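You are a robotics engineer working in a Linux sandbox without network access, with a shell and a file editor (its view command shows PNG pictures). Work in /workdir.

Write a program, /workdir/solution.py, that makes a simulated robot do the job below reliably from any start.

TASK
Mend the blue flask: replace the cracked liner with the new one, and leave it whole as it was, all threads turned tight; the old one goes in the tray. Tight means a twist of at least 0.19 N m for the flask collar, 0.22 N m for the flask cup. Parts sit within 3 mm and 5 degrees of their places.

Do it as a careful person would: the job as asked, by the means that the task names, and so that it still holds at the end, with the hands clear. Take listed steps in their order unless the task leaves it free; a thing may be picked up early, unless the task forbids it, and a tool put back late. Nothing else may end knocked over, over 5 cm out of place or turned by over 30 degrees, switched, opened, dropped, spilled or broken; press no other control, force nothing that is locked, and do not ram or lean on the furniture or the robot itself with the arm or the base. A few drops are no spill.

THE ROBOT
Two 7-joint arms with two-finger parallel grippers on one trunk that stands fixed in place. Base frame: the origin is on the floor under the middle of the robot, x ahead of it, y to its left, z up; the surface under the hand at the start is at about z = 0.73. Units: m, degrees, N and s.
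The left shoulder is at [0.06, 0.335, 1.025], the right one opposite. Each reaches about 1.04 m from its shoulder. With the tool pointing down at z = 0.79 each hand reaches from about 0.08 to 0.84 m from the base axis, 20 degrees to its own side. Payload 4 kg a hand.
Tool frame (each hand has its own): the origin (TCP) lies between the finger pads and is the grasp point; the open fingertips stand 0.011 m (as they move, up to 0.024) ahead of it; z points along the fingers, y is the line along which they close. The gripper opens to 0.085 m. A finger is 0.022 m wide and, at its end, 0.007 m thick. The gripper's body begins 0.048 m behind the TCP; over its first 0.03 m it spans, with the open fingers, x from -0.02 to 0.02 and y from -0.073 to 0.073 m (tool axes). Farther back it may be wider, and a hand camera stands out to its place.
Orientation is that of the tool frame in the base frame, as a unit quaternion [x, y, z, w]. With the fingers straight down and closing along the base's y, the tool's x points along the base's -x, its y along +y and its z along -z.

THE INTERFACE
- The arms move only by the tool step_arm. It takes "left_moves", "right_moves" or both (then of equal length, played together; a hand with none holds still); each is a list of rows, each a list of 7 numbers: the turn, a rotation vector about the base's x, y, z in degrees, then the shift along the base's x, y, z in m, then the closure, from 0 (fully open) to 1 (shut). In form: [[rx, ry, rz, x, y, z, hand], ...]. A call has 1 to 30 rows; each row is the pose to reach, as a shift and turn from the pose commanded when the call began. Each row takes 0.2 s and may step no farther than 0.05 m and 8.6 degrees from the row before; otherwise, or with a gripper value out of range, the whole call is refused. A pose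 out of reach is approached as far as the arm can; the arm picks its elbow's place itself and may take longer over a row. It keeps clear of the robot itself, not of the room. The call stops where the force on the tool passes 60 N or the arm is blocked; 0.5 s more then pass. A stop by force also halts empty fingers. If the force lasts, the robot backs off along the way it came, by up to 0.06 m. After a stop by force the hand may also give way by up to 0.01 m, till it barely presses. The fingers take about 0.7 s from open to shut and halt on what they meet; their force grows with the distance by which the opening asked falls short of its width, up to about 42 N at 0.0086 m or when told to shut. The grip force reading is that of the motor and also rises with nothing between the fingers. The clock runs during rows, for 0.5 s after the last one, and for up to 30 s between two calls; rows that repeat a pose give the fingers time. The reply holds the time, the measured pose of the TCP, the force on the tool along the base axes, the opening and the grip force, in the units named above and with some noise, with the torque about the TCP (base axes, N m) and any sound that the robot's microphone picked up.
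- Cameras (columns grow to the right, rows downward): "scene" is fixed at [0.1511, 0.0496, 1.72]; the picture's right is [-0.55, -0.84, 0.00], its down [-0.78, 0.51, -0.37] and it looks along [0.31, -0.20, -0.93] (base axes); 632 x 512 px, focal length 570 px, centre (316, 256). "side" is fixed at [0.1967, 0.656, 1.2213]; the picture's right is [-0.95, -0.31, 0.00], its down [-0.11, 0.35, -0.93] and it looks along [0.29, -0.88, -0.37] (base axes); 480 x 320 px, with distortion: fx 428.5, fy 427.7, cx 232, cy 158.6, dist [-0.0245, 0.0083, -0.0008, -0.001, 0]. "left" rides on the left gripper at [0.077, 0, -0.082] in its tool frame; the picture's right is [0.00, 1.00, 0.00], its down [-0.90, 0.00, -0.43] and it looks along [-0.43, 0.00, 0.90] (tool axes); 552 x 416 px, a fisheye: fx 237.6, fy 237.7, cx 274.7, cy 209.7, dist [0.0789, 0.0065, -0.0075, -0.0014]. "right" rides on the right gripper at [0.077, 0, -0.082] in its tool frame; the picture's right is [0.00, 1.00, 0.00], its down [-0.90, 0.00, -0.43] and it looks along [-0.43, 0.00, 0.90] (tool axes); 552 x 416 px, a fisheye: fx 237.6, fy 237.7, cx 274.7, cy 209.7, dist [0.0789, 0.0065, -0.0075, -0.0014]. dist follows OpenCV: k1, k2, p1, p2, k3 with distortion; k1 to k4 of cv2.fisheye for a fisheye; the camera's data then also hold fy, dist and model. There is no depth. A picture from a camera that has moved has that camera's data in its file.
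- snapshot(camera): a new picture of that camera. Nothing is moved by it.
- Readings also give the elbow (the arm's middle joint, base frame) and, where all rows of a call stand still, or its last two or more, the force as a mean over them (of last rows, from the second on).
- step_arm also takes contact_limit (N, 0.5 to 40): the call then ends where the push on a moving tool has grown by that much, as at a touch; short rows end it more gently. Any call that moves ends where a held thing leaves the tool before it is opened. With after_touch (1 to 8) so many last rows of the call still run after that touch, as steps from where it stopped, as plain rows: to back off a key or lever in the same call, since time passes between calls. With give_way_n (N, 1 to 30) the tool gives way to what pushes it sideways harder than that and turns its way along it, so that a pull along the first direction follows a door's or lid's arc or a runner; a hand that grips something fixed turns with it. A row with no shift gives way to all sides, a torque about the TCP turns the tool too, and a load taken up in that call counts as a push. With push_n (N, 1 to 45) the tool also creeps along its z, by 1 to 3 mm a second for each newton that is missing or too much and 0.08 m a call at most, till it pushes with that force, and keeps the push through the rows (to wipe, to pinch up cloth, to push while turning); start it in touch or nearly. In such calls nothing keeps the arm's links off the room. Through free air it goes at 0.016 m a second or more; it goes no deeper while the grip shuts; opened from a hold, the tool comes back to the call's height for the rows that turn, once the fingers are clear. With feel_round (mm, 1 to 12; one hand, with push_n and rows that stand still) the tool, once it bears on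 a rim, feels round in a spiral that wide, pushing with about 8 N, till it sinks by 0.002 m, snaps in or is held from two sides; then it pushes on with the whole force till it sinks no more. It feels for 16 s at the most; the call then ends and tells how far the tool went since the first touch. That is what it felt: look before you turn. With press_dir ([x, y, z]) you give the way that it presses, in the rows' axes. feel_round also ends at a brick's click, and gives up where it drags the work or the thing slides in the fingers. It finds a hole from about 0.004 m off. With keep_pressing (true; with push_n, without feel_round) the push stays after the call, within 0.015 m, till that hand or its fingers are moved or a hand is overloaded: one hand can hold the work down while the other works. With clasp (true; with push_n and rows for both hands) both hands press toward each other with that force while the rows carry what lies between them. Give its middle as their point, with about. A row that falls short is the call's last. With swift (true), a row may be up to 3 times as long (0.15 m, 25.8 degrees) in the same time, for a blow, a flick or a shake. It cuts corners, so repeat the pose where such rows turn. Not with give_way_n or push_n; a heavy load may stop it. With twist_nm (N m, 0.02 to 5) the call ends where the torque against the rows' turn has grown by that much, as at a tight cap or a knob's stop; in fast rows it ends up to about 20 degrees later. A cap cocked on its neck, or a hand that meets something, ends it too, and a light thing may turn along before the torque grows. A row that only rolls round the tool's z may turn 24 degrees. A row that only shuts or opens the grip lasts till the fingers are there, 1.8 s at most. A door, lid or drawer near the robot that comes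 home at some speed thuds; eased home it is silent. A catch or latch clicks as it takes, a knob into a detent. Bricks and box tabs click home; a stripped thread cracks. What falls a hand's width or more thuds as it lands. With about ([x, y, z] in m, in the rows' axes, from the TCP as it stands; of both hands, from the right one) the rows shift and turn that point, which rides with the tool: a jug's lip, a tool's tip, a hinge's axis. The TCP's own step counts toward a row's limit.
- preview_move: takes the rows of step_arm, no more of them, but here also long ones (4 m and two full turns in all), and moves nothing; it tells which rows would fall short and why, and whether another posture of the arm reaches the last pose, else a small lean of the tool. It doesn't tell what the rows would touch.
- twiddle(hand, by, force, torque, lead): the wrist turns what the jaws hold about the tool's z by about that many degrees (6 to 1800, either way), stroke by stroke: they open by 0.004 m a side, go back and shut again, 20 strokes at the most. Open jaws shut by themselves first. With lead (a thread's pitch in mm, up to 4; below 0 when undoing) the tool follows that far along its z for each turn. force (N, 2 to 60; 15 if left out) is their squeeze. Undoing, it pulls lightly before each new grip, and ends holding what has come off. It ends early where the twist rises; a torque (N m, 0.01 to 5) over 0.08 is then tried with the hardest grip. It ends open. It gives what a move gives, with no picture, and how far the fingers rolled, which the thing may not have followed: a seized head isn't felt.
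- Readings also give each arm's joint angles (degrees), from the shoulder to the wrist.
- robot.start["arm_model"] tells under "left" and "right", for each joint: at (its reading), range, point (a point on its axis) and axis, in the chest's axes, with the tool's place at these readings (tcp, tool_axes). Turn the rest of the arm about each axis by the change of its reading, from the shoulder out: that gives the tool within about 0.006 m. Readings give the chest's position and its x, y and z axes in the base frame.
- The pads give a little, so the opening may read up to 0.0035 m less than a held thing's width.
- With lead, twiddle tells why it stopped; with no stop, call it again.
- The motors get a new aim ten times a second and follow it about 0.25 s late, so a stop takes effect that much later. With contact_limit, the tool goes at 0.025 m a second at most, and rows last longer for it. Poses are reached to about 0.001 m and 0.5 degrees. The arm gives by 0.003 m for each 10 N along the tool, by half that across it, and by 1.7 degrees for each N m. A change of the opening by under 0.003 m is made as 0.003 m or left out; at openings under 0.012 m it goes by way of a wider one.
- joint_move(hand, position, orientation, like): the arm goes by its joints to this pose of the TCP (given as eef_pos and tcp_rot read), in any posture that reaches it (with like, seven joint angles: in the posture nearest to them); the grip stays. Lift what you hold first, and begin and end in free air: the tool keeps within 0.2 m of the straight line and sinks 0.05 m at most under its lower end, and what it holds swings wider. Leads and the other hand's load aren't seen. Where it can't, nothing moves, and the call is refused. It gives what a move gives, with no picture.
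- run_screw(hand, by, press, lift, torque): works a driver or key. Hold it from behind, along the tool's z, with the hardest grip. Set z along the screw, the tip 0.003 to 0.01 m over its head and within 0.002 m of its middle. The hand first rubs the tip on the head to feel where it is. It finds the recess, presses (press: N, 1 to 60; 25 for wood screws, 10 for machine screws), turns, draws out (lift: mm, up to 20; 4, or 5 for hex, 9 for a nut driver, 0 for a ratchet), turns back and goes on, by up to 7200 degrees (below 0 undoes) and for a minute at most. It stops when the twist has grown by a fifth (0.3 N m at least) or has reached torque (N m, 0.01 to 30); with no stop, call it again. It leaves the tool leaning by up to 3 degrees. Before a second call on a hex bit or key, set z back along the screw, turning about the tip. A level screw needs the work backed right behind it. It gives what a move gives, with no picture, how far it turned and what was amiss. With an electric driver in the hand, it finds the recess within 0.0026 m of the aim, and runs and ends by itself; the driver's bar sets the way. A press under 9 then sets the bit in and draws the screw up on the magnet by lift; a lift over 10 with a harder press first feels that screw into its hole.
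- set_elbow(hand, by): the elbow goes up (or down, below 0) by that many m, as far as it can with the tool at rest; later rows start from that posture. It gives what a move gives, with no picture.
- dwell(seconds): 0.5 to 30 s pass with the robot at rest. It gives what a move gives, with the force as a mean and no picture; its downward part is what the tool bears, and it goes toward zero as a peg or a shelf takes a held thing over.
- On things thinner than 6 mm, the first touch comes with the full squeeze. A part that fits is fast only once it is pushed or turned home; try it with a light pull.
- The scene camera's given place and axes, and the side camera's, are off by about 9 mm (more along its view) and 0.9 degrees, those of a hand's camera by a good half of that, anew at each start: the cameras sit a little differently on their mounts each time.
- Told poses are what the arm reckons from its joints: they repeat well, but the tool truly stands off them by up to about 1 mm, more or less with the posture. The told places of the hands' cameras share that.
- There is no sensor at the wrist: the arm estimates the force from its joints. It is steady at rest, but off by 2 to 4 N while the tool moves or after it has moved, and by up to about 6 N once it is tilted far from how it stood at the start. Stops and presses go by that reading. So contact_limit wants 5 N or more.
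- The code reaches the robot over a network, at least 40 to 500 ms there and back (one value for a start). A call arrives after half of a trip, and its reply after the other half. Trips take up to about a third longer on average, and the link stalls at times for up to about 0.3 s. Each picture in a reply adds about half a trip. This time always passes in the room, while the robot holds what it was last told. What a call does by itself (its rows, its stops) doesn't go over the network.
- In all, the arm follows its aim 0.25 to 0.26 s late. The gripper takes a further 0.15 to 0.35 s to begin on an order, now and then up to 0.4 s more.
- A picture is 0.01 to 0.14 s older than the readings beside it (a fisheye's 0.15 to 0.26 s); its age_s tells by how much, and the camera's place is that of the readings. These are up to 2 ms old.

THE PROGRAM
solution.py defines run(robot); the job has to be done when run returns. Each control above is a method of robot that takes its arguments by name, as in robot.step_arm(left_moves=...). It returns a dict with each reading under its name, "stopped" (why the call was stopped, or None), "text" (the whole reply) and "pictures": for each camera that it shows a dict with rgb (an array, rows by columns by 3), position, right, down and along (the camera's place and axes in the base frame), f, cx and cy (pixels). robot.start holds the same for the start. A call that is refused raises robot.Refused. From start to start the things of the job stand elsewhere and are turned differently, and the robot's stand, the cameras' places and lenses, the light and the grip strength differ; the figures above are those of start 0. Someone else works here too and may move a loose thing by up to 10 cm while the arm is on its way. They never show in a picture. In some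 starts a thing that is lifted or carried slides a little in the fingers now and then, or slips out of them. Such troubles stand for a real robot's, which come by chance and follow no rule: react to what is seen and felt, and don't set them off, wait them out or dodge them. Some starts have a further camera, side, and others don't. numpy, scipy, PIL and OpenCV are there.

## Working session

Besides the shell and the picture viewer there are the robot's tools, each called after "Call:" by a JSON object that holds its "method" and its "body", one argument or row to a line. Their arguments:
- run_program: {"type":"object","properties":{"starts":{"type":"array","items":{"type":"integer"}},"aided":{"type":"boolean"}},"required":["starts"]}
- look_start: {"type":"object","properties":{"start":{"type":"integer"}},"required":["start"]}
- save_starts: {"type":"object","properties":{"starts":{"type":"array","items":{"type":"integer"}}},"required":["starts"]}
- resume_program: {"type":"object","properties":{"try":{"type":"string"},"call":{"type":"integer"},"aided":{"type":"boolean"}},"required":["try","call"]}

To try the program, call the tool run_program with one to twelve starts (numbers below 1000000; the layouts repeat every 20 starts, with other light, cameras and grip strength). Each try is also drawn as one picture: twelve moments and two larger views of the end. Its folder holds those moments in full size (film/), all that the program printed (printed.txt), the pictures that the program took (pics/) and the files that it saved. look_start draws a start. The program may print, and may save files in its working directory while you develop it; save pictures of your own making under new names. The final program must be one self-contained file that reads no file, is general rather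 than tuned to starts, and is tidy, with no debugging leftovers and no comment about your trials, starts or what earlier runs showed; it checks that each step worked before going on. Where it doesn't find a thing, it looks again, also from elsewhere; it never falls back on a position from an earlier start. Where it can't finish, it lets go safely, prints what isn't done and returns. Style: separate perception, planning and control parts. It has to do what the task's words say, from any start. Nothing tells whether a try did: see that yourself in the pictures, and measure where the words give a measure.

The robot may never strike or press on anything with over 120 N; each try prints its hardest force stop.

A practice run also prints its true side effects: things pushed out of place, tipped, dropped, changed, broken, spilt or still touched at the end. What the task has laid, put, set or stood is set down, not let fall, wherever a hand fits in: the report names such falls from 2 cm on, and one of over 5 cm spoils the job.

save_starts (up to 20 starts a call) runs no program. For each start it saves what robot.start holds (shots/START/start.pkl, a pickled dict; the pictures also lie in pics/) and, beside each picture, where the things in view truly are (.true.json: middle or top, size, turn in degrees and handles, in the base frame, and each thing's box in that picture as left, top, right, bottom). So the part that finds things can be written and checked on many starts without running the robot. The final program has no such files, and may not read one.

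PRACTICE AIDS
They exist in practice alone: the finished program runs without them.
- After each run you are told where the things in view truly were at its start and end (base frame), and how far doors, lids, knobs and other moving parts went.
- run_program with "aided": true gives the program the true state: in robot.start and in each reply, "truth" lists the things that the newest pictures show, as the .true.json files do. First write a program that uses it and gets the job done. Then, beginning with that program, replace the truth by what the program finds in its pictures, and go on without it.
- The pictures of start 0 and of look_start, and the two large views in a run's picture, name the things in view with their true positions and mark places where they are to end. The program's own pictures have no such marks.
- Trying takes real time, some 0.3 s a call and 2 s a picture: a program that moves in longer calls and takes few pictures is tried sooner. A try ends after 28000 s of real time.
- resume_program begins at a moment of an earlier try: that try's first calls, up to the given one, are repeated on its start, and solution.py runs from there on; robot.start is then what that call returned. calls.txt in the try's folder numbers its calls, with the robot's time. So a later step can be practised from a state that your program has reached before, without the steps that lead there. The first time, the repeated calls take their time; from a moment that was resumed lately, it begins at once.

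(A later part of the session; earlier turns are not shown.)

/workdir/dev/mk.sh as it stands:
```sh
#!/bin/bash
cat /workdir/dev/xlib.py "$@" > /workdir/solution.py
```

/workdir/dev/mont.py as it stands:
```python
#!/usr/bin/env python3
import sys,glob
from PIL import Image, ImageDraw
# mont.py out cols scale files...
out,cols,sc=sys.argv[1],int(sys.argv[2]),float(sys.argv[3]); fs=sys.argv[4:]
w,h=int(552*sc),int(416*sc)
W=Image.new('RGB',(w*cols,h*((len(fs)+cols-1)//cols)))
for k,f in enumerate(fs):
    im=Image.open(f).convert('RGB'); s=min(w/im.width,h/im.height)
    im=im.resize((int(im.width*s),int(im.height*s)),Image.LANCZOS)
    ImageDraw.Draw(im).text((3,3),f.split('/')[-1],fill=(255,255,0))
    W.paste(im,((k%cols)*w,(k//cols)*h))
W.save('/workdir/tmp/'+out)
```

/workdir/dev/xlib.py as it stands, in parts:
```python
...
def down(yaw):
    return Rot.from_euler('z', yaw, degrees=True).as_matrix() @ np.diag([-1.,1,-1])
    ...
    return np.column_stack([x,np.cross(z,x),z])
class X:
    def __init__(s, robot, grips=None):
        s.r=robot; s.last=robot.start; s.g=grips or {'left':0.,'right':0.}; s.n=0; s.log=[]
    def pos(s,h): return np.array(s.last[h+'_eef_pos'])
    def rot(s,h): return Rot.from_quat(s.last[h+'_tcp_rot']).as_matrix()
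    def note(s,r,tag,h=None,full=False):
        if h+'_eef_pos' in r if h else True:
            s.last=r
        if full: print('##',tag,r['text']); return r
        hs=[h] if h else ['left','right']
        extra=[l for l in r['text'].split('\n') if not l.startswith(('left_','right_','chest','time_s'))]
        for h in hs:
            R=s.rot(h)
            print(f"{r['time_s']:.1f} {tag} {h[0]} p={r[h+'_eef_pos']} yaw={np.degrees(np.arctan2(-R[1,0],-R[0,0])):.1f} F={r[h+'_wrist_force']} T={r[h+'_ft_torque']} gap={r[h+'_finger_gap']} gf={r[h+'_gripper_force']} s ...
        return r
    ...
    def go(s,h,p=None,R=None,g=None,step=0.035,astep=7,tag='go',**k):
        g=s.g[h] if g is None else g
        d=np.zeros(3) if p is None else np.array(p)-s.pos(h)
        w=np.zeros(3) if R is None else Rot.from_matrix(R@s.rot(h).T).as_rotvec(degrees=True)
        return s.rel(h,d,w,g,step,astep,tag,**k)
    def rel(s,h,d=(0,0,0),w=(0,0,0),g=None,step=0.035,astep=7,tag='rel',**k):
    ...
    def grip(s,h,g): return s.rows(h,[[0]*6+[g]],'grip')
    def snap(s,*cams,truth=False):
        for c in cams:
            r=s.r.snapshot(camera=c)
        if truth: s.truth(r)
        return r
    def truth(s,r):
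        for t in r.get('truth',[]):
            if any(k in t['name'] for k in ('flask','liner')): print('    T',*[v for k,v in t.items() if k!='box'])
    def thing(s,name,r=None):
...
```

View /workdir/tmp/a.png

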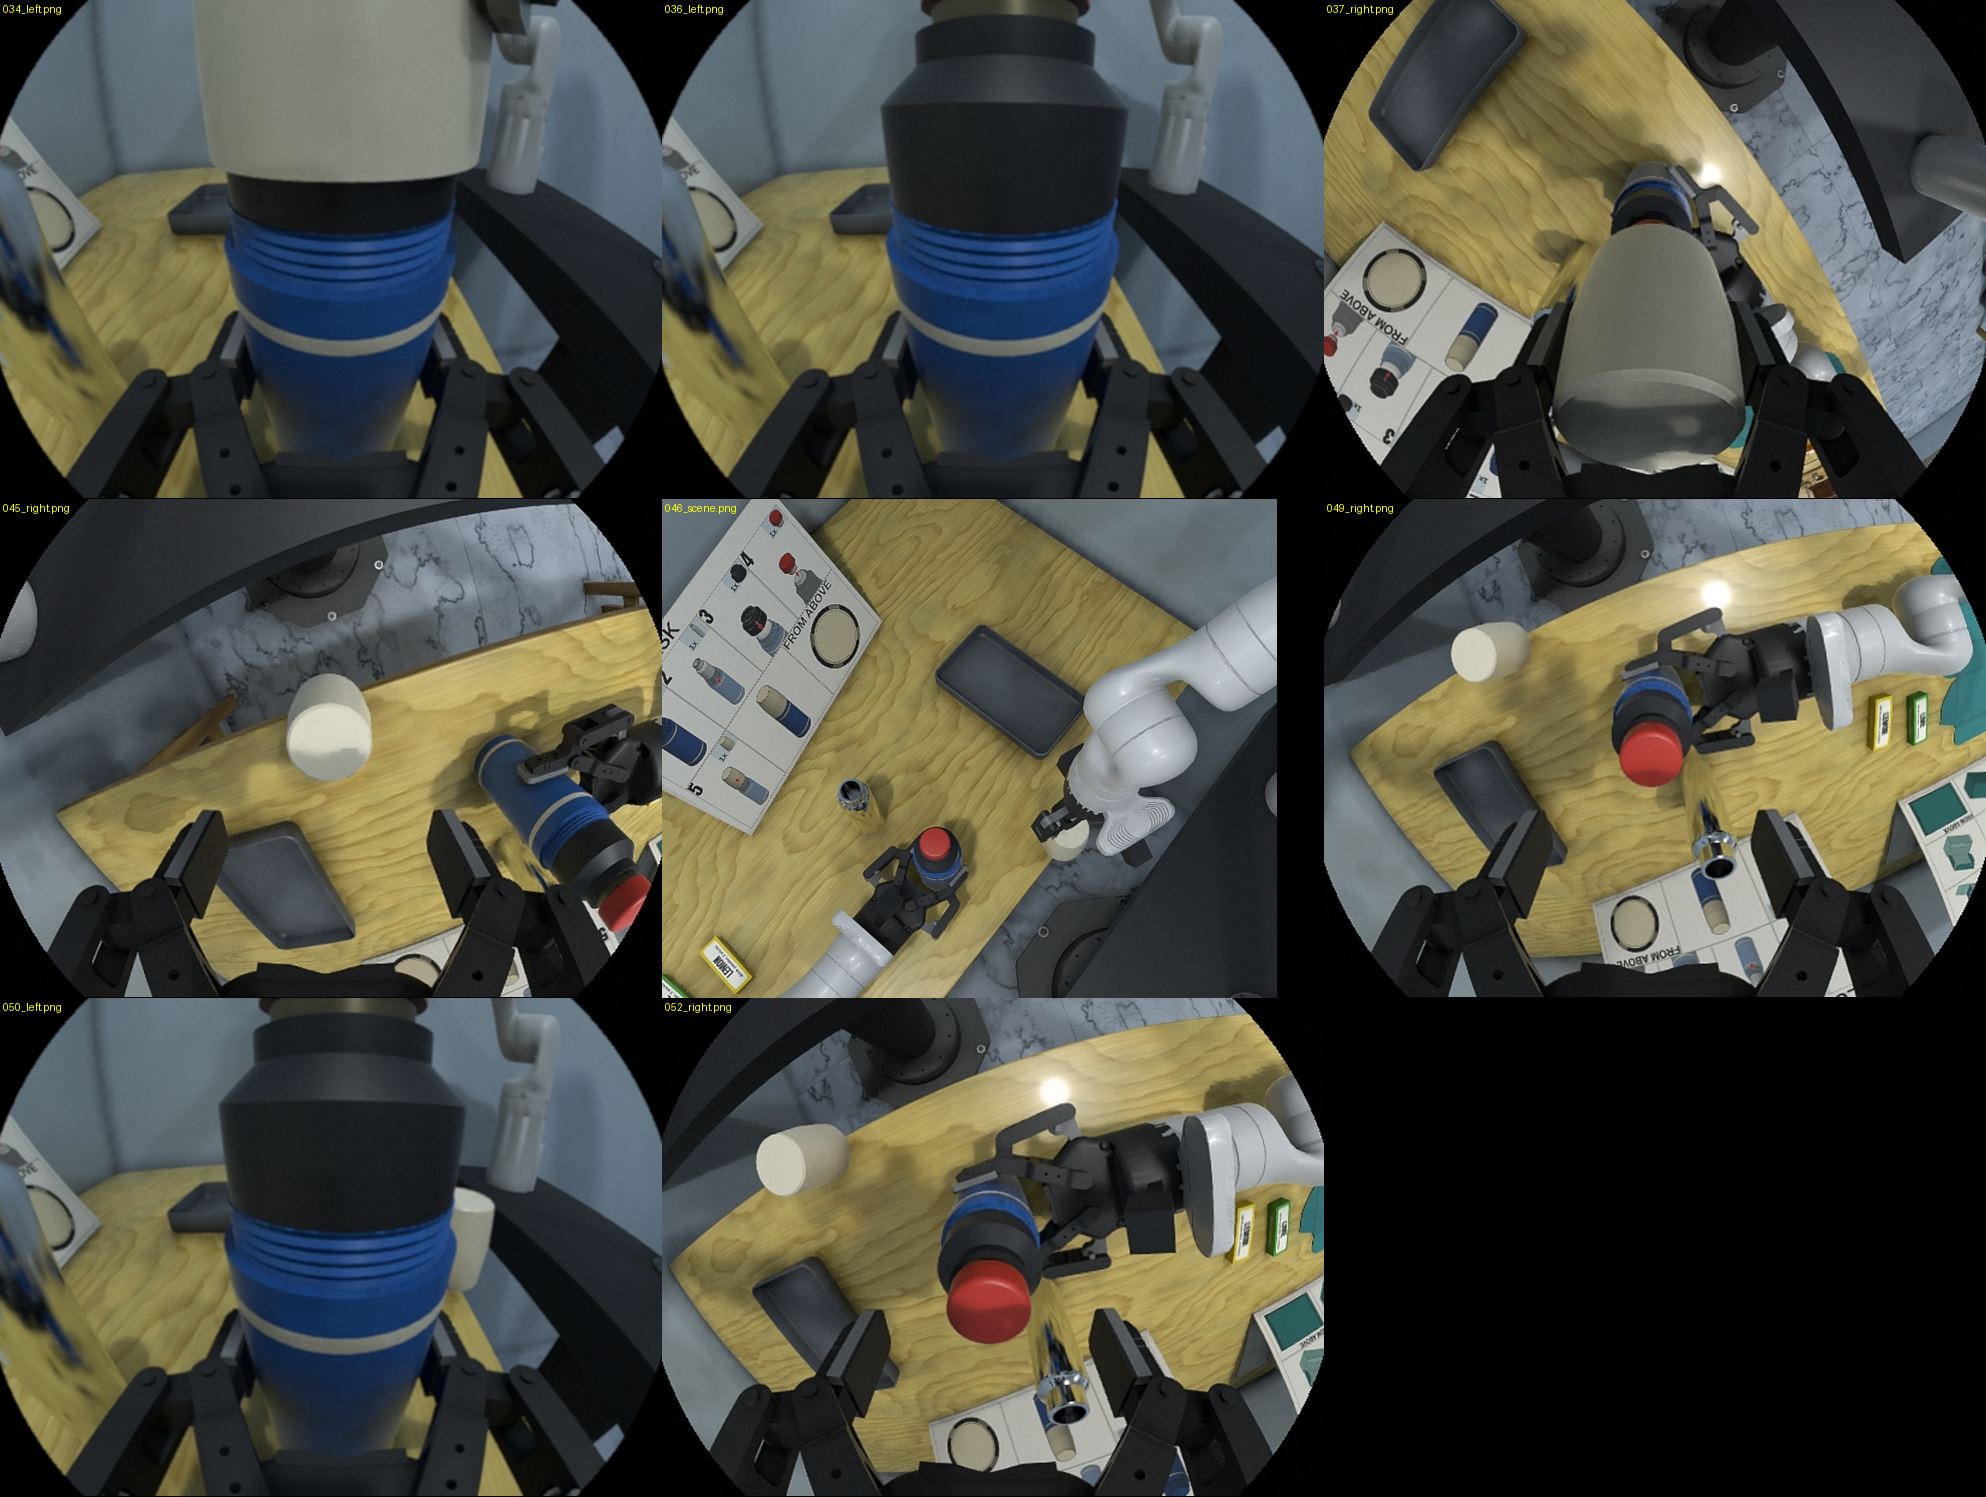

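```bash
cd /workdir/dev; python3 - <<'E'
s=open('xlib.py').read()
s=s.replace("if not l.startswith(('left_','right_','chest','time_s'))]","if not l.startswith(('left_','right_','chest','time_s','left joints','right joints','stopped'))]")
s=s.replace("stop={r['stopped']}\"","stop={str(r['stopped'])[:110]}\"")
s=s.replace("def truth(s,r):","def truth(s,r,keys=('flask','liner')):").replace("for k in ('flask','liner')):","for k in keys):")
s=s.replace("if truth: s.truth(r)","if truth: s.truth(r) if truth is True else s.truth(r,truth)")
open('xlib.py','w').write(s)
E
cat > e4.py <<'E'
def run(robot):
    x=X(robot,{'left':1.,'right':0.})
    c=np.array([0.4165,0.1035])
    x.go('right',[c[0],c[1],0.932],down(-20),g=0.3,step=0.01)
    x.grip('right',1)
    for i in range(10):
        x.rel('right',[0,0,0.002]); print('   left F',x.last['left_wrist_force'],x.last['left_eef_pos'])
    x.snap('left',truth=('stop','casing','crack'))
    x.go('right',[c[0],c[1],1.0],down(-20))
    x.snap('right',truth=('stop','casing'))
    x.go('right',[0.43,-0.02,1.0],down(-20))
    x.go('right',[0.43,-0.02,0.785],down(-20))
    x.go('right',[0.43,-0.02,0.755],down(-20),contact_limit=6,step=0.005)
    x.grip('right',0.3)
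    x.go('right',[0.43,-0.02,0.85],down(-20),g=0.3)
    x.snap('right',truth=('stop',))
    x.go('right',[0.43,-0.02,1.0],down(-20),g=0)
    x.go('right',[c[0],c[1],1.0],down(-160))
    x.snap('right','left',truth=('collar','crack'))
    x.go('right',[c[0],c[1],0.892],down(-160),step=0.015)
    for k in range(5):
        x.grip('right',1)
        for j in range(2):
            x.rel('right',[0,0,0.001],[0,0,90],astep=10,tag='turn')
        x.rel('right',[0,0,0.003],tag='pull'); print('   left F',x.last['left_wrist_force'],x.last['left_eef_pos'])
        x.snap('left',truth=('collar','casing'))
        if x.last['right_wrist_force'][2]>-2.0: break
        x.rel('right',[0,0,-0.003],tag='unpull')
        x.grip('right',0.15)
        x.rel('right',w=[0,0,-180],astep=20,tag='back')
E
./mk.sh e4.py
```

```text
(no output)
```

Call:
{"method": "resume_program", "body": {
  "try": "004_start9",
  "call": 39,
  "aided": true
}}

```text
start 9: the program ran to its end; ended at 194 s after 55 calls; force stops 0; side effects: vac casing is still touched; vac collar is still touched; picture: runs/005_start9/film.png
truly, at the start (base frame, m): flask casing middle [0.416, 0.104, 0.805], turned -72.0 degrees; new liner middle [0.551, 0.118, 0.817], turned -117.0 degrees; flask cup middle [0.416, 0.104, 0.896], turned -72.0 degrees; tray top [0.515, -0.19, 0.734], turned -90.0 degrees; lemon box middle [0.565, 0.405, 0.739], turned -4.0 degrees
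truly, at the end (base frame, m): flask casing middle [0.416, 0.104, 0.805], turned -73.0 degrees; new liner middle [0.551, 0.118, 0.817], turned -117.0 degrees; flask stopper middle [0.43, -0.021, 0.745], turned -73.0 degrees; flask collar middle [0.417, 0.103, 0.896], turned -73.0 degrees; flask cup middle [0.3, -0.049, 0.77], turned 176.0 degrees; cracked liner middle [0.416, 0.104, 0.825], turned -73.0 degrees; tray top [0.515, -0.19, 0.734], turned -90.0 degrees; tray middle [0.515, -0.19, 0.745], turned -90.0 degrees; lemon box middle [0.565, 0.405, 0.739], turned -4.0 degrees; leaflet middle [0.817, 0.069, 0.863], turned -77.0 degrees; teal mailer right inner wall middle [0.445, 0.508, 0.731], turned to -0.0 degrees (shut 90.0, open 0.0); lime box middle [0.585, 0.485, 0.739], turned 3.0 degrees
truly, parts that move: teal mailer right inner wall turns from 90 (shut) to 0 (open) degrees: -0 at the start, -0 to -0 on the way, -0 at the end; teal mailer right wall top turns from 90 (shut) to 0 (open) degrees: -0 at the start, -0 to -0 on the way, -0 at the end
e 
169.0 pull r p=[0.4161, 0.1039, 0.8978] yaw=19.9 F=[1.1, 1.4, -5.1] T=[0.01, 0.1, -0.1] gap=0.0583 gf=31.9 stop=None 
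   left F [0.9, -6.2, 4.0] [0.4159, 0.1035, 0.8065]
    T flask casing [0.416, 0.104, 0.806] [0.065, 0.065, 0.15] -73.0 0 [0.731, 0.882]
    T flask collar [0.416, 0.104, 0.891] [0.058, 0.058, 0.037] -73.0 0 [0.872, 0.91]
169.8 unpull r p=[0.4165, 0.1039, 0.8966] yaw=19.9 F=[-0.3, 1.9, -1.1] T=[-0.03, 0.01, -0.07] gap=0.0583 gf=31.1 stop=None 
171.0 grip r p=[0.4165, 0.1031, 0.8968] yaw=19.9 F=[0.1, 0.4, -1.0] T=[-0.26, -0.03, -0.05] gap=0.0724 gf=0.1 stop=None 
174.5 back r p=[0.4165, 0.1034, 0.8968] yaw=-160.1 F=[-0.4, -0.3, 0.5] T=[-0.04, -0.21, -0.04] gap=0.0724 gf=0.0 stop=None 
176.2 grip r p=[0.4164, 0.1041, 0.8972] yaw=-160.0 F=[-1.9, 1.0, 2.2] T=[0.02, -0.15, -0.16] gap=0.0583 gf=31.5 stop=None 
178.5 turn r p=[0.4163, 0.1037, 0.8975] yaw=-70.0 F=[-1.8, 1.5, 0.0] T=[0.03, -0.23, -0.07] gap=0.0583 gf=32.0 stop=None 
180.9 turn r p=[0.4164, 0.1039, 0.8984] yaw=20.0 F=[-0.5, 2.9, 0.0] T=[-0.08, -0.09, -0.11] gap=0.0583 gf=31.2 stop=None 
181.6 pull r p=[0.4164, 0.1041, 0.8996] yaw=19.8 F=[-0.3, 3.1, -5.3] T=[-0.15, -0.22, -0.1] gap=0.0583 gf=31.4 stop=None 
   left F [1.7, -8.1, 5.0] [0.4157, 0.1032, 0.8067]
    T flask casing [0.416, 0.104, 0.806] [0.065, 0.065, 0.15] -73.0 0 [0.731, 0.882]
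    T flask collar [0.416, 0.104, 0.892] [0.058, 0.058, 0.037] 107.0 1 [0.874, 0.911]
182.5 unpull r p=[0.4165, 0.1041, 0.8987] yaw=19.9 F=[-0.8, 3.4, -3.1] T=[-0.23, -0.06, 0.05] gap=0.0583 gf=31.7 stop=None 
183.7 grip r p=[0.416, 0.1035, 0.8989] yaw=19.9 F=[-0.8, 0.1, 0.6] T=[-0.14, -0.2, -0.13] gap=0.0724 gf=0.0 stop=None 
187.1 back r p=[0.4161, 0.1034, 0.8984] yaw=-160.3 F=[-0.4, 1.1, -0.8] T=[-0.16, -0.16, -0.04] gap=0.0724 gf=0.0 stop=None 
188.8 grip r p=[0.4161, 0.1038, 0.8989] yaw=-160.2 F=[-1.9, 1.7, -1.1] T=[0.08, -0.19, -0.06] gap=0.0583 gf=31.8 stop=None 
191.2 turn r p=[0.4163, 0.1038, 0.8994] yaw=-70.2 F=[-0.9, 0.8, -0.3] T=[-0.01, -0.04, -0.04] gap=0.0583 gf=32.3 stop=None 
193.6 turn r p=[0.4165, 0.1036, 0.9005] yaw=19.9 F=[0.0, 1.3, 0.4] T=[0.04, -0.1, 0.01] gap=0.0583 gf=31.9 stop=None 
194.4 pull r p=[0.4165, 0.1037, 0.9036] yaw=19.8 F=[-1.3, 0.4, -0.1] T=[-0.11, -0.1, -0.1] gap=0.0583 gf=31.5 stop=None 
   left F [1.1, -6.2, 3.4] [0.4159, 0.1037, 0.8055]
    T flask casing [0.416, 0.104, 0.805] [0.065, 0.065, 0.15] -73.0 0 [0.73, 0.881]
    T flask collar [0.417, 0.103, 0.896] [0.058, 0.058, 0.037] -73.0 0 [0.877, 0.915]
```

```bash
cd /workdir/runs/005_start9; cut -c1-230 printed.txt; tail -2 calls.txt
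```

```text
122.3 go r p=[0.4162, 0.1029, 0.9316] yaw=-19.8 F=[-1.0, 0.6, 0.1] T=[-0.08, -0.36, 0.02] gap=0.0599 gf=0.1 stop=None 
124.2 grip r p=[0.4162, 0.103, 0.9318] yaw=-19.8 F=[-1.1, 0.4, 0.1] T=[-0.05, -0.36, 0.02] gap=0.0376 gf=31.5 stop=None 
124.9 rel r p=[0.4169, 0.1035, 0.934] yaw=-19.8 F=[-1.0, 0.3, 0.0] T=[0.03, -0.41, -0.12] gap=0.0376 gf=31.7 stop=None 
   left F [0.6, -5.2, 1.4] [0.416, 0.104, 0.8057]
125.7 rel r p=[0.4167, 0.1037, 0.9365] yaw=-19.8 F=[-0.9, -0.3, -1.0] T=[0.05, -0.25, -0.23] gap=0.0376 gf=31.7 stop=None 
   left F [0.6, -5.1, 1.3] [0.416, 0.1041, 0.8057]
126.4 rel r p=[0.4165, 0.1034, 0.9374] yaw=-19.8 F=[-1.4, -0.9, -0.7] T=[0.07, -0.31, -0.2] gap=0.0376 gf=32.1 stop=None 
   left F [0.6, -5.1, 1.3] [0.416, 0.1041, 0.8057]
127.2 rel r p=[0.4171, 0.1033, 0.9399] yaw=-19.8 F=[-1.0, -0.9, -0.9] T=[0.08, -0.29, -0.19] gap=0.0376 gf=31.7 stop=None 
   left F [0.6, -5.1, 1.4] [0.416, 0.1041, 0.8057]
128.0 rel r p=[0.4167, 0.1035, 0.942] yaw=-19.8 F=[-1.5, -0.4, -0.9] T=[0.06, -0.33, -0.28] gap=0.0376 gf=32.0 stop=None 
   left F [0.6, -5.0, 1.3] [0.416, 0.1041, 0.8057]
128.7 rel r p=[0.4166, 0.1031, 0.9445] yaw=-19.8 F=[-1.2, 0.0, -1.3] T=[-0.1, -0.22, -0.22] gap=0.0376 gf=31.9 stop=None 
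   left F [0.7, -5.0, 1.3] [0.416, 0.1041, 0.8057]
129.5 rel r p=[0.4168, 0.1033, 0.9461] yaw=-19.8 F=[-0.6, -0.2, -1.3] T=[-0.12, -0.13, -0.24] gap=0.0376 gf=31.6 stop=None 
   left F [0.6, -5.0, 1.3] [0.416, 0.1041, 0.8057]
130.2 rel r p=[0.417, 0.1034, 0.9477] yaw=-19.8 F=[-0.7, -0.9, -0.8] T=[0.0, -0.18, -0.34] gap=0.0376 gf=31.5 stop=None 
   left F [0.7, -5.0, 1.3] [0.416, 0.1041, 0.8057]
131.0 rel r p=[0.417, 0.1032, 0.9492] yaw=-19.8 F=[-0.7, -1.1, -1.0] T=[0.05, -0.09, -0.31] gap=0.0376 gf=32.0 stop=None 
   left F [0.6, -5.0, 1.3] [0.416, 0.1041, 0.8057]
131.8 rel r p=[0.4171, 0.1033, 0.9517] yaw=-19.8 F=[-0.9, -0.3, -0.4] T=[-0.06, -0.1, -0.28] gap=0.0376 gf=32.1 stop=None 
   left F [0.6, -5.0, 1.3] [0.416, 0.1041, 0.8057]
    T flask casing [0.416, 0.104, 0.805] [0.065, 0.065, 0.15] -73.0 1 [0.73, 0.881]
    T flask stopper [0.417, 0.104, 0.933] [0.038, 0.038, 0.031] -73.0 1 [0.917, 0.949]
    T cracked liner [0.416, 0.104, 0.825] [0.046, 0.046, 0.174] -72.0 1 [0.738, 0.913]
132.8 go r p=[0.4152, 0.1039, 0.9999] yaw=-19.8 F=[-0.4, 0.4, -0.8] T=[-0.06, -0.12, -0.12] gap=0.0376 gf=32.2 stop=None 
    T flask casing [0.416, 0.104, 0.805] [0.065, 0.065, 0.15] -73.0 1 [0.73, 0.881]
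    T flask stopper [0.416, 0.104, 0.981] [0.038, 0.038, 0.031] -73.0 1 [0.965, 0.997]
134.4 go r p=[0.43, -0.0203, 1.0004] yaw=-20.3 F=[-1.4, 0.4, 0.2] T=[-0.26, -0.27, -0.02] gap=0.0376 gf=31.3 stop=None 
136.4 go r p=[0.4305, -0.0192, 0.7846] yaw=-19.8 F=[-0.2, 0.8, -0.6] T=[-0.11, -0.15, 0.02] gap=0.0376 gf=31.5 stop=None 
138.2 go r p=[0.4303, -0.021, 0.7645] yaw=-19.9 F=[-0.4, 0.6, 0.8] T=[-0.21, -0.21, 0.04] gap=0.0376 gf=32.1 stop=stopped in row 6 (right hand): the force on the tool changed by as much as was asked; the commanded pose now l 
139.3 grip r p=[0.4303, -0.0209, 0.7644] yaw=-19.9 F=[-0.3, 1.0, 0.3] T=[-0.22, -0.2, 0.04] gap=0.0599 gf=0.1 stop=None 
140.7 go r p=[0.4301, -0.0193, 0.8499] yaw=-20.3 F=[0.0, 0.8, 0.2] T=[-0.16, -0.11, -0.2] gap=0.0599 gf=0.1 stop=None 
    T flask stopper [0.43, -0.021, 0.745] [0.038, 0.038, 0.031] -73.0 0 [0.73, 0.761]
142.3 go r p=[0.4298, -0.0204, 1.001] yaw=-19.7 F=[-1.3, 0.5, -0.4] T=[-0.15, -0.18, -0.3] gap=0.0848 gf=0.0 stop=None 
147.1 go r p=[0.4169, 0.1035, 0.9986] yaw=-160.1 F=[-0.5, 0.4, -0.2] T=[-0.22, -0.27, -0.07] gap=0.0848 gf=0.0 stop=None 
    T flask collar [0.416, 0.104, 0.887] [0.058, 0.058, 0.037] -73.0 1 [0.868, 0.906]
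    T cracked liner [0.416, 0.104, 0.825] [0.046, 0.046, 0.174] -73.0 1 [0.738, 0.913]
149.4 go r p=[0.4163, 0.1032, 0.8924] yaw=-160.0 F=[-1.0, 0.1, -0.2] T=[-0.15, -0.19, 0.09] gap=0.0848 gf=0.0 stop=None 
151.3 grip r p=[0.4161, 0.1038, 0.893] yaw=-160.0 F=[-1.7, 0.1, -0.3] T=[-0.03, -0.37, -0.04] gap=0.0583 gf=31.7 stop=None 
153.6 turn r p=[0.4163, 0.104, 0.894] yaw=-70.0 F=[-2.4, 0.4, -0.2] T=[0.14, -0.46, -0.17] gap=0.0583 gf=32.6 stop=None 
156.0 turn r p=[0.4163, 0.1037, 0.8944] yaw=20.0 F=[-1.7, 2.4, -0.4] T=[-0.07, -0.09, -0.1] gap=0.0583 gf=31.8 stop=None 
156.8 pull r p=[0.416, 0.104, 0.8955] yaw=19.9 F=[-1.0, 3.2, -5.7] T=[0.24, 0.06, -0.07] gap=0.0583 gf=31.5 stop=None 
   left F [2.7, -7.3, 2.9] [0.4161, 0.1033, 0.8066]
    T flask casing [0.416, 0.104, 0.806] [0.065, 0.065, 0.15] -73.0 1 [0.731, 0.882]
    T flask collar [0.417, 0.104, 0.889] [0.058, 0.058, 0.037] 107.0 1 [0.87, 0.908]
157.6 unpull r p=[0.4162, 0.1045, 0.8944] yaw=19.9 F=[-1.8, 2.3, -0.5] T=[-0.18, -0.32, -0.07] gap=0.0583 gf=31.3 stop=None 
158.8 grip r p=[0.4168, 0.1037, 0.8948] yaw=19.9 F=[-0.2, 0.1, 0.2] T=[-0.08, -0.17, -0.08] gap=0.0724 gf=0.0 stop=None 
161.7 back r p=[0.4161, 0.1036, 0.8942] yaw=-160.3 F=[0.0, -0.2, -0.1] T=[-0.06, -0.09, 0.15] gap=0.0724 gf=0.0 stop=None 
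163.5 grip r p=[0.4162, 0.1041, 0.8952] yaw=-160.1 F=[-1.7, 1.4, 2.0] T=[0.21, 0.03, 0.03] gap=0.0583 gf=32.1 stop=None 
165.9 turn r p=[0.4162, 0.1037, 0.8958] yaw=-70.0 F=[-0.4, 2.6, -1.4] T=[-0.21, 0.18, -0.12] gap=0.0583 gf=31.6 stop=None 
168.2 turn r p=[0.4161, 0.1039, 0.8967] yaw=19.9 F=[0.0, 1.3, -0.3] T=[0.0, -0.02, -0.13] gap=0.0583 gf=31.5 stop=None 
169.0 pull r p=[0.4161, 0.1039, 0.8978] yaw=19.9 F=[1.1, 1.4, -5.1] T=[0.01, 0.1, -0.1] gap=0.0583 gf=31.9 stop=None 
   left F [0.9, -6.2, 4.0] [0.4159, 0.1035, 0.8065]
    T flask casing [0.416, 0.104, 0.806] [0.065, 0.065, 0.15] -73.0 0 [0.731, 0.882]
    T flask collar [0.416, 0.104, 0.891] [0.058, 0.058, 0.037] -73.0 0 [0.872, 0.91]
169.8 unpull r p=[0.4165, 0.1039, 0.8966] yaw=19.9 F=[-0.3, 1.9, -1.1] T=[-0.03, 0.01, -0.07] gap=0.0583 gf=31.1 stop=None 
171.0 grip r p=[0.4165, 0.1031, 0.8968] yaw=19.9 F=[0.1, 0.4, -1.0] T=[-0.26, -0.03, -0.05] gap=0.0724 gf=0.1 stop=None 
174.5 back r p=[0.4165, 0.1034, 0.8968] yaw=-160.1 F=[-0.4, -0.3, 0.5] T=[-0.04, -0.21, -0.04] gap=0.0724 gf=0.0 stop=None 
176.2 grip r p=[0.4164, 0.1041, 0.8972] yaw=-160.0 F=[-1.9, 1.0, 2.2] T=[0.02, -0.15, -0.16] gap=0.0583 gf=31.5 stop=None 
178.5 turn r p=[0.4163, 0.1037, 0.8975] yaw=-70.0 F=[-1.8, 1.5, 0.0] T=[0.03, -0.23, -0.07] gap=0.0583 gf=32.0 stop=None 
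180.9 turn r p=[0.4164, 0.1039, 0.8984] yaw=20.0 F=[-0.5, 2.9, 0.0] T=[-0.08, -0.09, -0.11] gap=0.0583 gf=31.2 stop=None 
181.6 pull r p=[0.4164, 0.1041, 0.8996] yaw=19.8 F=[-0.3, 3.1, -5.3] T=[-0.15, -0.22, -0.1] gap=0.0583 gf=31.4 stop=None 
   left F [1.7, -8.1, 5.0] [0.4157, 0.1032, 0.8067]
    T flask casing [0.416, 0.104, 0.806] [0.065, 0.065, 0.15] -73.0 0 [0.731, 0.882]
    T flask collar [0.416, 0.104, 0.892] [0.058, 0.058, 0.037] 107.0 1 [0.874, 0.911]
182.5 unpull r p=[0.4165, 0.1041, 0.8987] yaw=19.9 F=[-0.8, 3.4, -3.1] T=[-0.23, -0.06, 0.05] gap=0.0583 gf=31.7 stop=None 
183.7 grip r p=[0.416, 0.1035, 0.8989] yaw=19.9 F=[-0.8, 0.1, 0.6] T=[-0.14, -0.2, -0.13] gap=0.0724 gf=0.0 stop=None 
187.1 back r p=[0.4161, 0.1034, 0.8984] yaw=-160.3 F=[-0.4, 1.1, -0.8] T=[-0.16, -0.16, -0.04] gap=0.0724 gf=0.0 stop=None 
188.8 grip r p=[0.4161, 0.1038, 0.8989] yaw=-160.2 F=[-1.9, 1.7, -1.1] T=[0.08, -0.19, -0.06] gap=0.0583 gf=31.8 stop=None 
191.2 turn r p=[0.4163, 0.1038, 0.8994] yaw=-70.2 F=[-0.9, 0.8, -0.3] T=[-0.01, -0.04, -0.04] gap=0.0583 gf=32.3 stop=None 
193.6 turn r p=[0.4165, 0.1036, 0.9005] yaw=19.9 F=[0.0, 1.3, 0.4] T=[0.04, -0.1, 0.01] gap=0.0583 gf=31.9 stop=None 
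194.4 pull r p=[0.4165, 0.1037, 0.9036] yaw=19.8 F=[-1.3, 0.4, -0.1] T=[-0.11, -0.1, -0.1] gap=0.0583 gf=31.5 stop=None 
   left F [1.1, -6.2, 3.4] [0.4159, 0.1037, 0.8055]
    T flask casing [0.416, 0.104, 0.805] [0.065, 0.065, 0.15] -73.0 0 [0.73, 0.881]
    T flask collar [0.417, 0.103, 0.896] [0.058, 0.058, 0.037] -73.0 0 [0.877, 0.915]
93 194.4 s step_arm
94 194.4 s snapshot
```

```bash
cd /workdir/dev; python3 - <<'E'
s=open('xlib.py').read()
s=s.replace("class X:","_f=open('log.txt','w')\ndef print(*a):\n    _f.write(' '.join(str(v) for v in a)+'\\n'); _f.flush()\nclass X:")
open('xlib.py','w').write(s)
E
cat > e5.py <<'E'
def run(robot):
    x=X(robot,{'left':1.,'right':1.})
    c=np.array([0.4165,0.1035]); D=down(-20)
    x.go('right',[c[0],c[1],0.92],down(20),step=0.004)
    x.snap('left')
    x.go('right',[c[0],c[1],1.0],down(20),step=0.02)
    x.snap('right','left',truth=('collar',))
    x.go('right',[0.52,-0.02,1.0],D)
    x.go('right',[0.52,-0.02,0.775],D)
    x.go('right',[0.52,-0.02,0.745],D,contact_limit=6,step=0.005)
    x.grip('right',0.0)
    x.go('right',[0.52,-0.02,0.85],D)
    x.snap('right',truth=('collar',))
    x.go('right',[0.52,-0.02,1.0],D)
    x.go('right',[c[0],c[1],1.0],D)
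    x.snap('right',truth=('crack',))
    x.go('right',[c[0],c[1],0.918],D,g=0.3,step=0.015)
    x.grip('right',0.68)
    x.snap('right','left',truth=('crack',))
    x.go('right',[c[0],c[1],0.94],D,step=0.005)
    x.go('right',[c[0],c[1],1.07],D,step=0.02)
    x.snap('right','left',truth=('crack',))
    x.go('right',[c[0],c[1],1.10],D,step=0.02)
    x.go('right',[0.515,-0.19,1.10],D)
    x.go('right',[0.515,-0.19,0.935],D)
    x.go('right',[0.515,-0.19,0.905],D,contact_limit=6,step=0.005)
    x.grip('right',0.3)
    x.go('right',[0.515,-0.19,1.0],D)
    x.snap('right',truth=('crack',))
    x.go('right',[c[0],c[1],1.0],D)
    x.snap('right','left',truth=('casing',))
    x.go('right',[0.551,0.118,1.0],D)
    x.snap('right',truth=('new',))
    x.go('right',[0.551,0.118,0.91],D,step=0.015)
    x.grip('right',0.68)
    x.go('right',[0.551,0.118,1.07],D,step=0.02)
    x.go('right',[c[0],c[1],1.07],D,step=0.02)
    x.snap('right','left',truth=('new',))
E
./mk.sh e5.py
```

```text
(no output)
```

Call:
{"method": "resume_program", "body": {
  "try": "005_start9",
  "call": 93,
  "aided": true
}}

```text
start 9: the program ran to its end; ended at 241 s after 40 calls; force stops 0; side effects: vac casing is still touched; vac liner is still touched; picture: runs/006_start9/film.png
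truly, at the start (base frame, m): flask casing middle [0.416, 0.104, 0.805], turned -72.0 degrees; new liner middle [0.551, 0.118, 0.817], turned -117.0 degrees; flask cup middle [0.416, 0.104, 0.896], turned -72.0 degrees; tray top [0.515, -0.19, 0.734], turned -90.0 degrees; lemon box middle [0.565, 0.405, 0.739], turned -4.0 degrees
truly, at the end (base frame, m): flask casing middle [0.416, 0.105, 0.805], turned -73.0 degrees; new liner middle [0.417, 0.103, 0.978], turned -117.0 degrees; flask stopper middle [0.43, -0.021, 0.745], turned -73.0 degrees; flask collar middle [0.52, -0.02, 0.748], turned -113.0 degrees; flask cup middle [0.3, -0.049, 0.77], turned 176.0 degrees; cracked liner middle [0.514, -0.189, 0.821], turned -72.0 degrees; tray top [0.515, -0.19, 0.734], turned -90.0 degrees; tray middle [0.515, -0.19, 0.745], turned -90.0 degrees; lemon box middle [0.565, 0.405, 0.739], turned -4.0 degrees; leaflet middle [0.817, 0.069, 0.863], turned -77.0 degrees; lime box middle [0.585, 0.485, 0.739], turned 3.0 degrees
truly, parts that move: teal mailer right inner wall turns from 90 (shut) to 0 (open) degrees: -0 at the start, -0 to -0 on the way, -0 at the end; teal mailer right wall top turns from 90 (shut) to 0 (open) degrees: -0 at the start, -0 to -0 on the way, -0 at the end
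```

```bash
cd /workdir/runs/006_start9; ls; cut -c1-170 log.txt; tail -1 calls.txt;  cd pics; /workdir/dev/mont.py a.png 4 0.9 $(ls *.png | tail -15)
```

```text
calls.txt
film
film.png
log.txt
pics
printed.txt
solution.py
195.9 go r p=[0.4163, 0.1033, 0.92] yaw=19.8 F=[-0.9, 0.2, -0.1] T=[-0.19, -0.3, -0.17] gap=0.0583 gf=31.2 stop=None 
197.6 go r p=[0.4163, 0.104, 1.0001] yaw=20.4 F=[-0.9, 0.6, -0.9] T=[-0.16, -0.21, -0.14] gap=0.0583 gf=31.7 stop=None 
    T flask collar [0.417, 0.104, 0.993] [0.058, 0.058, 0.037] -72.0 0 [0.974, 1.011]
199.6 go r p=[0.5201, -0.0196, 0.9991] yaw=-20.1 F=[-0.9, 0.3, -1.3] T=[-0.16, -0.15, -0.03] gap=0.0583 gf=31.8 stop=None 
201.7 go r p=[0.5203, -0.0213, 0.7761] yaw=-20.0 F=[-1.1, -0.7, 0.5] T=[0.11, -0.29, -0.1] gap=0.0583 gf=31.8 stop=None 
203.6 go r p=[0.5198, -0.0199, 0.7557] yaw=-20.1 F=[0.4, -0.2, 1.0] T=[-0.03, -0.08, -0.01] gap=0.0583 gf=32.1 stop=stopped in row 7 (right hand): the force on the tool c
204.8 grip r p=[0.5198, -0.0199, 0.7557] yaw=-20.1 F=[0.4, -0.2, 0.6] T=[-0.02, -0.06, -0.01] gap=0.0851 gf=0.0 stop=None 
206.1 go r p=[0.5203, -0.0203, 0.8507] yaw=-20.0 F=[-1.0, -0.4, 0.0] T=[-0.04, -0.22, -0.14] gap=0.0851 gf=0.1 stop=None 
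    T flask collar [0.52, -0.02, 0.748] [0.058, 0.058, 0.037] -113.0 0 [0.73, 0.767]
207.9 go r p=[0.52, -0.0197, 0.9993] yaw=-19.6 F=[-0.9, 0.5, 0.0] T=[-0.11, -0.28, -0.13] gap=0.0851 gf=0.0 stop=None 
209.5 go r p=[0.4163, 0.1039, 1.0001] yaw=-19.9 F=[-0.6, -0.7, 0.0] T=[0.05, -0.29, -0.01] gap=0.0851 gf=0.0 stop=None 
    T cracked liner [0.416, 0.104, 0.825] [0.046, 0.046, 0.174] -73.0 0 [0.738, 0.912]
211.3 go r p=[0.4162, 0.1036, 0.9179] yaw=-20.4 F=[-1.4, -0.1, 0.2] T=[-0.12, -0.45, -0.02] gap=0.0592 gf=0.1 stop=None 
213.2 grip r p=[0.4165, 0.1031, 0.918] yaw=-20.4 F=[-1.4, 0.0, 0.1] T=[-0.14, -0.32, -0.07] gap=0.0328 gf=19.0 stop=None 
    T cracked liner [0.416, 0.104, 0.825] [0.046, 0.046, 0.174] -73.0 0 [0.738, 0.913]
215.0 go r p=[0.4167, 0.1029, 0.9398] yaw=-19.9 F=[0.1, 1.1, -2.3] T=[-0.25, -0.19, -0.19] gap=0.0328 gf=18.3 stop=None 
216.9 go r p=[0.4164, 0.1036, 1.0712] yaw=-19.9 F=[0.1, 0.4, -0.9] T=[-0.05, -0.12, -0.07] gap=0.0328 gf=19.1 stop=None 
    T cracked liner [0.416, 0.104, 0.978] [0.046, 0.046, 0.174] -72.0 0 [0.891, 1.065]
218.2 go r p=[0.4162, 0.1037, 1.0987] yaw=-19.9 F=[0.0, 0.4, -0.4] T=[-0.09, -0.09, -0.1] gap=0.0328 gf=18.8 stop=None 
220.6 go r p=[0.5152, -0.1904, 1.1007] yaw=-19.8 F=[-0.1, 0.7, -1.9] T=[-0.05, -0.09, 0.05] gap=0.0328 gf=18.9 stop=None 
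222.2 go r p=[0.515, -0.1894, 0.9346] yaw=-20.4 F=[0.3, 0.2, -0.9] T=[-0.13, 0.02, 0.02] gap=0.0328 gf=18.8 stop=None 
224.0 go r p=[0.5148, -0.1894, 0.9139] yaw=-19.9 F=[-0.8, 0.0, 0.1] T=[-0.01, -0.05, 0.18] gap=0.0328 gf=18.4 stop=stopped in row 6 (right hand): the force on the tool ch
225.2 grip r p=[0.5148, -0.1894, 0.9139] yaw=-19.9 F=[-0.5, 0.1, 0.1] T=[0.01, -0.03, 0.18] gap=0.0599 gf=0.0 stop=None 
226.3 go r p=[0.5149, -0.1905, 1.0] yaw=-19.9 F=[-0.8, 0.4, 0.1] T=[-0.09, -0.23, -0.02] gap=0.0599 gf=0.0 stop=None 
    T cracked liner [0.514, -0.189, 0.821] [0.046, 0.046, 0.174] -72.0 0 [0.734, 0.908]
229.6 go r p=[0.4172, 0.1029, 0.9997] yaw=-19.9 F=[0.0, 0.2, -0.3] T=[-0.04, -0.02, -0.02] gap=0.0599 gf=0.0 stop=None 
    T flask casing [0.416, 0.105, 0.805] [0.065, 0.065, 0.15] -73.0 0 [0.73, 0.881]
231.9 go r p=[0.55, 0.1196, 1.001] yaw=-20.1 F=[-0.8, 1.0, -0.6] T=[-0.12, -0.22, -0.11] gap=0.0599 gf=0.0 stop=None 
    T new liner [0.551, 0.118, 0.817] [0.046, 0.046, 0.174] -117.0 0 [0.73, 0.904]
234.8 go r p=[0.5523, 0.1171, 0.9087] yaw=-20.2 F=[-1.0, -0.4, -0.1] T=[-0.02, -0.33, 0.06] gap=0.0599 gf=0.0 stop=None 
236.6 grip r p=[0.5523, 0.1171, 0.9092] yaw=-20.2 F=[-1.1, -0.3, 0.0] T=[0.0, -0.36, 0.1] gap=0.0328 gf=18.5 stop=None 
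238.8 go r p=[0.5506, 0.1173, 1.0342] yaw=-20.1 F=[-0.1, -0.2, -1.5] T=[-0.05, -0.13, -0.1] gap=0.0328 gf=19.2 stop=None ['right hand out of reach, approached as far as t
241.0 go r p=[0.4165, 0.1033, 1.0696] yaw=-19.7 F=[-0.8, 0.0, -0.9] T=[-0.12, -0.11, -0.11] gap=0.0328 gf=18.3 stop=None 
    T new liner [0.417, 0.103, 0.978] [0.046, 0.046, 0.174] -117.0 1 [0.891, 1.066]
133 241.2 s snapshot
```

View /workdir/tmp/a.png

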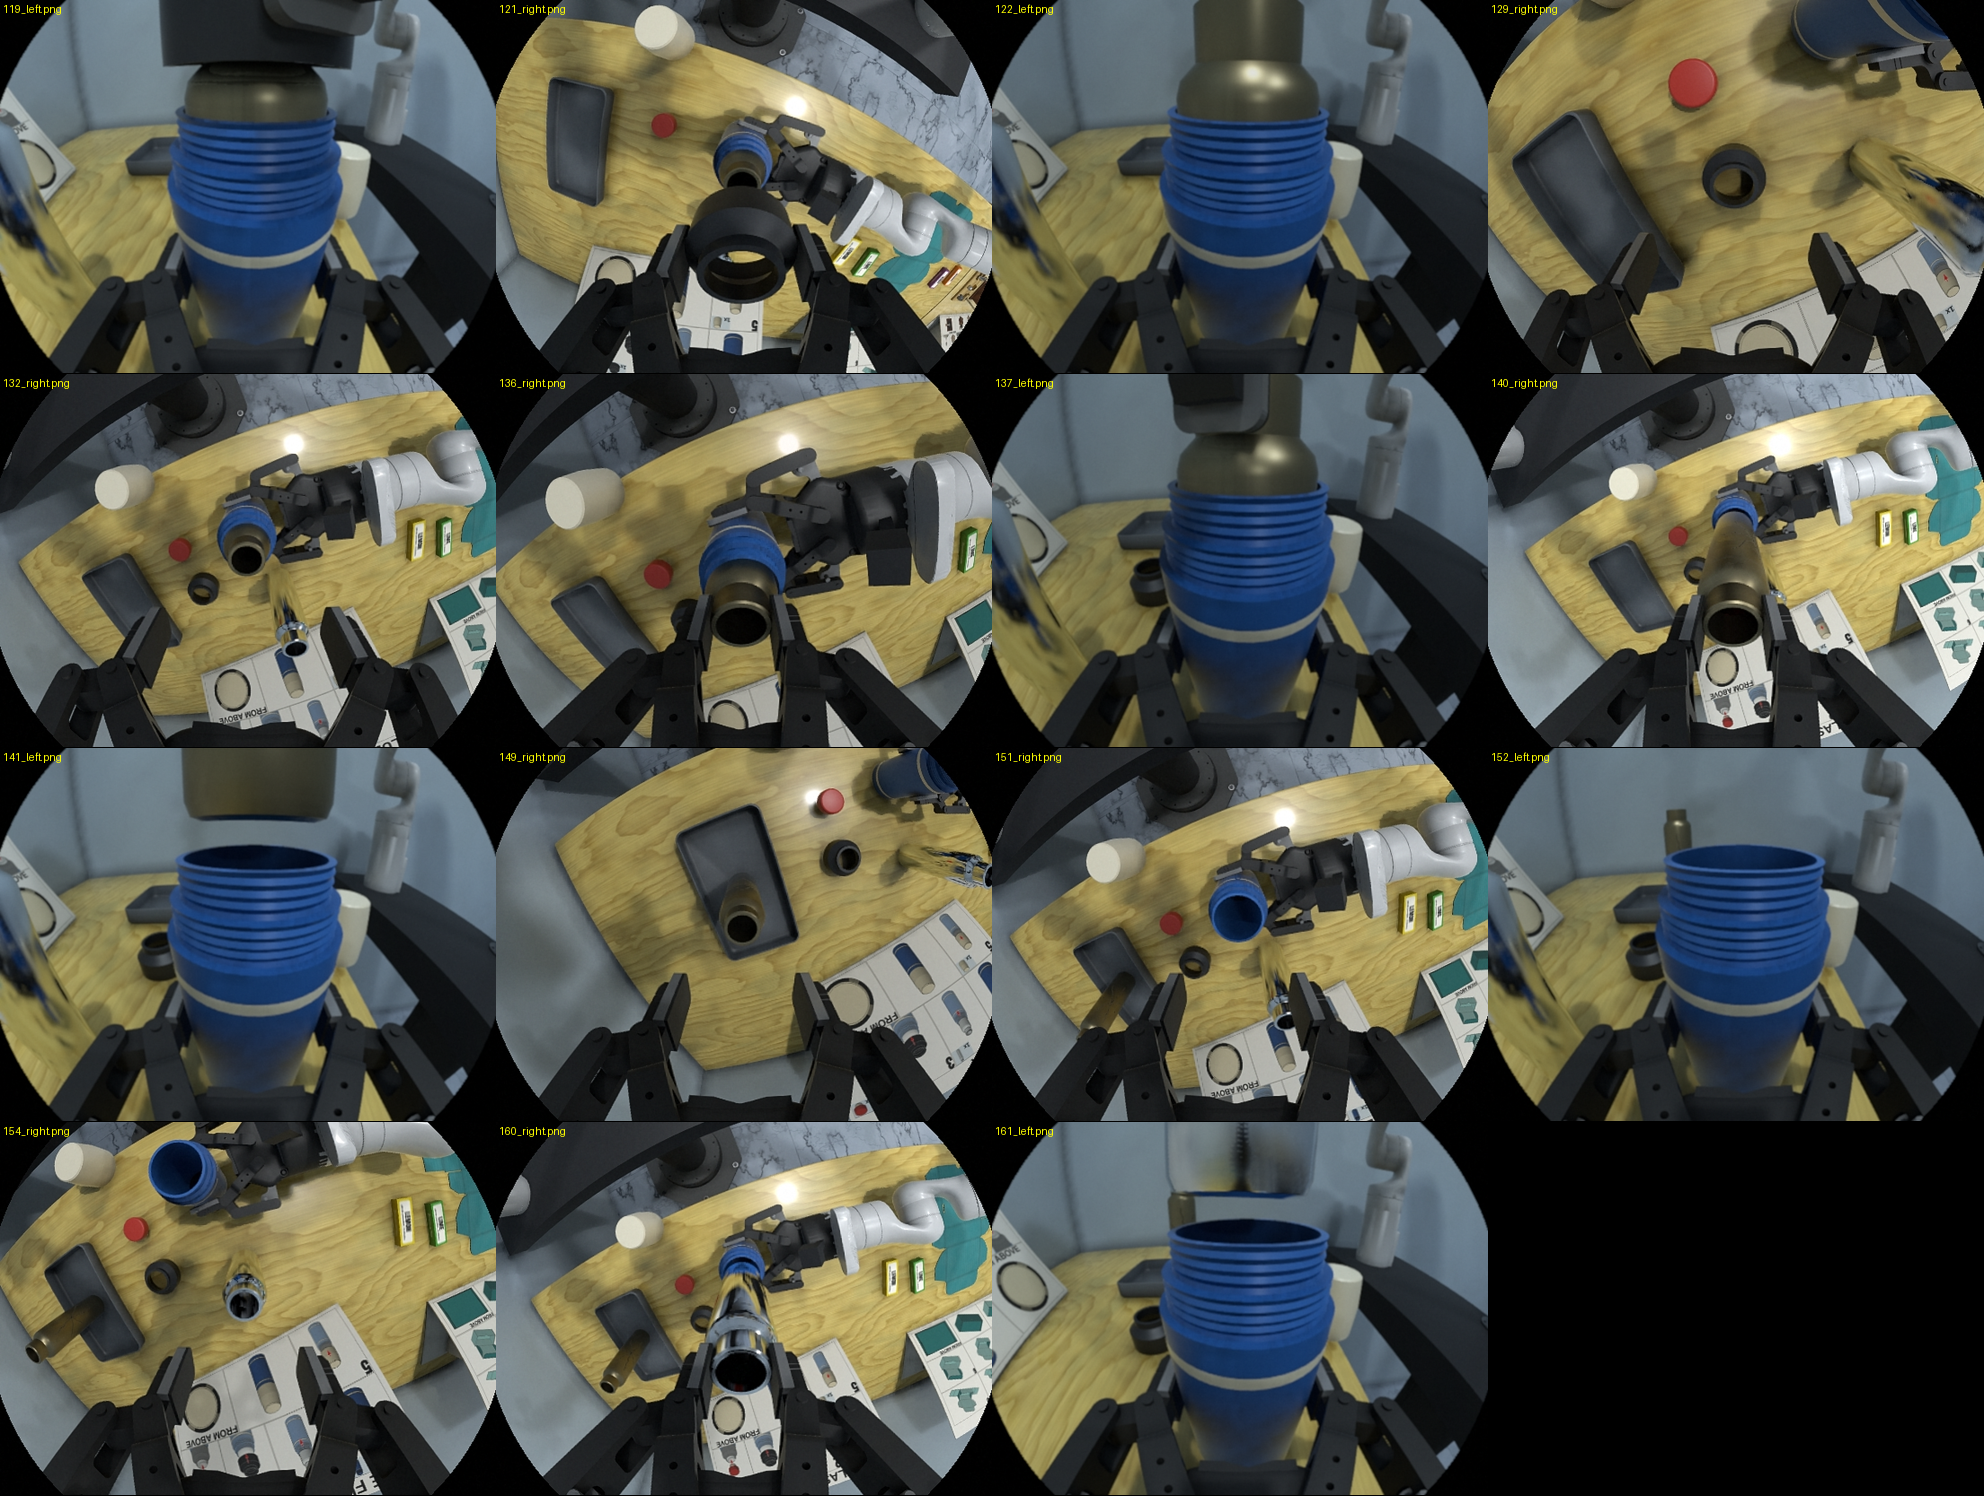

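```bash
cd /workdir/dev; cat > e6.py <<'E'
def run(robot):
    x=X(robot,{'left':1.,'right':0.68})
    c=np.array([0.4162,0.1043]); D=down(-20)
    x.go('right',[c[0],c[1],1.064],D)
    x.snap('left',truth=('new','casing'))
    x.go('right',[c[0],c[1],1.04],D,contact_limit=6,step=0.003)
    x.go('right',[c[0],c[1],0.905],D,contact_limit=8,step=0.005)
    x.grip('right',0.3)
    x.go('right',[c[0],c[1],1.0],D,g=0.3)
    x.snap('left',truth=('new','casing'))
    x.go('right',[0.52,-0.02,1.0],D,g=0)
    x.go('right',[0.52,-0.02,0.80],D)
    x.go('right',[0.52,-0.02,0.755],D,step=0.01)
    x.grip('right',1)
    x.go('right',[0.52,-0.02,0.96],D)
    x.go('right',[c[0],c[1],0.96],down(20))
    x.go('right',[c[0],c[1],0.942],down(20),step=0.005)
    x.snap('left',truth=('collar','casing'))
    x.go('right',[c[0],c[1],0.89],down(20),contact_limit=5,step=0.003)
    x.snap('left',truth=('collar','casing'))
    for k in range(4):
        for j in range(2):
            r=x.rel('right',[0,0,0],[0,0,-90],astep=10,tag='turn',push_n=5,twist_nm=0.3)
            if r['stopped']: break
        x.snap('left',truth=('collar',))
        if r['stopped'] or k==3: break
        x.grip('right',0.15)
        x.rel('right',w=[0,0,180],astep=20,tag='back')
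        x.grip('right',1)
E
./mk.sh e6.py
```

```text
(no output)
```

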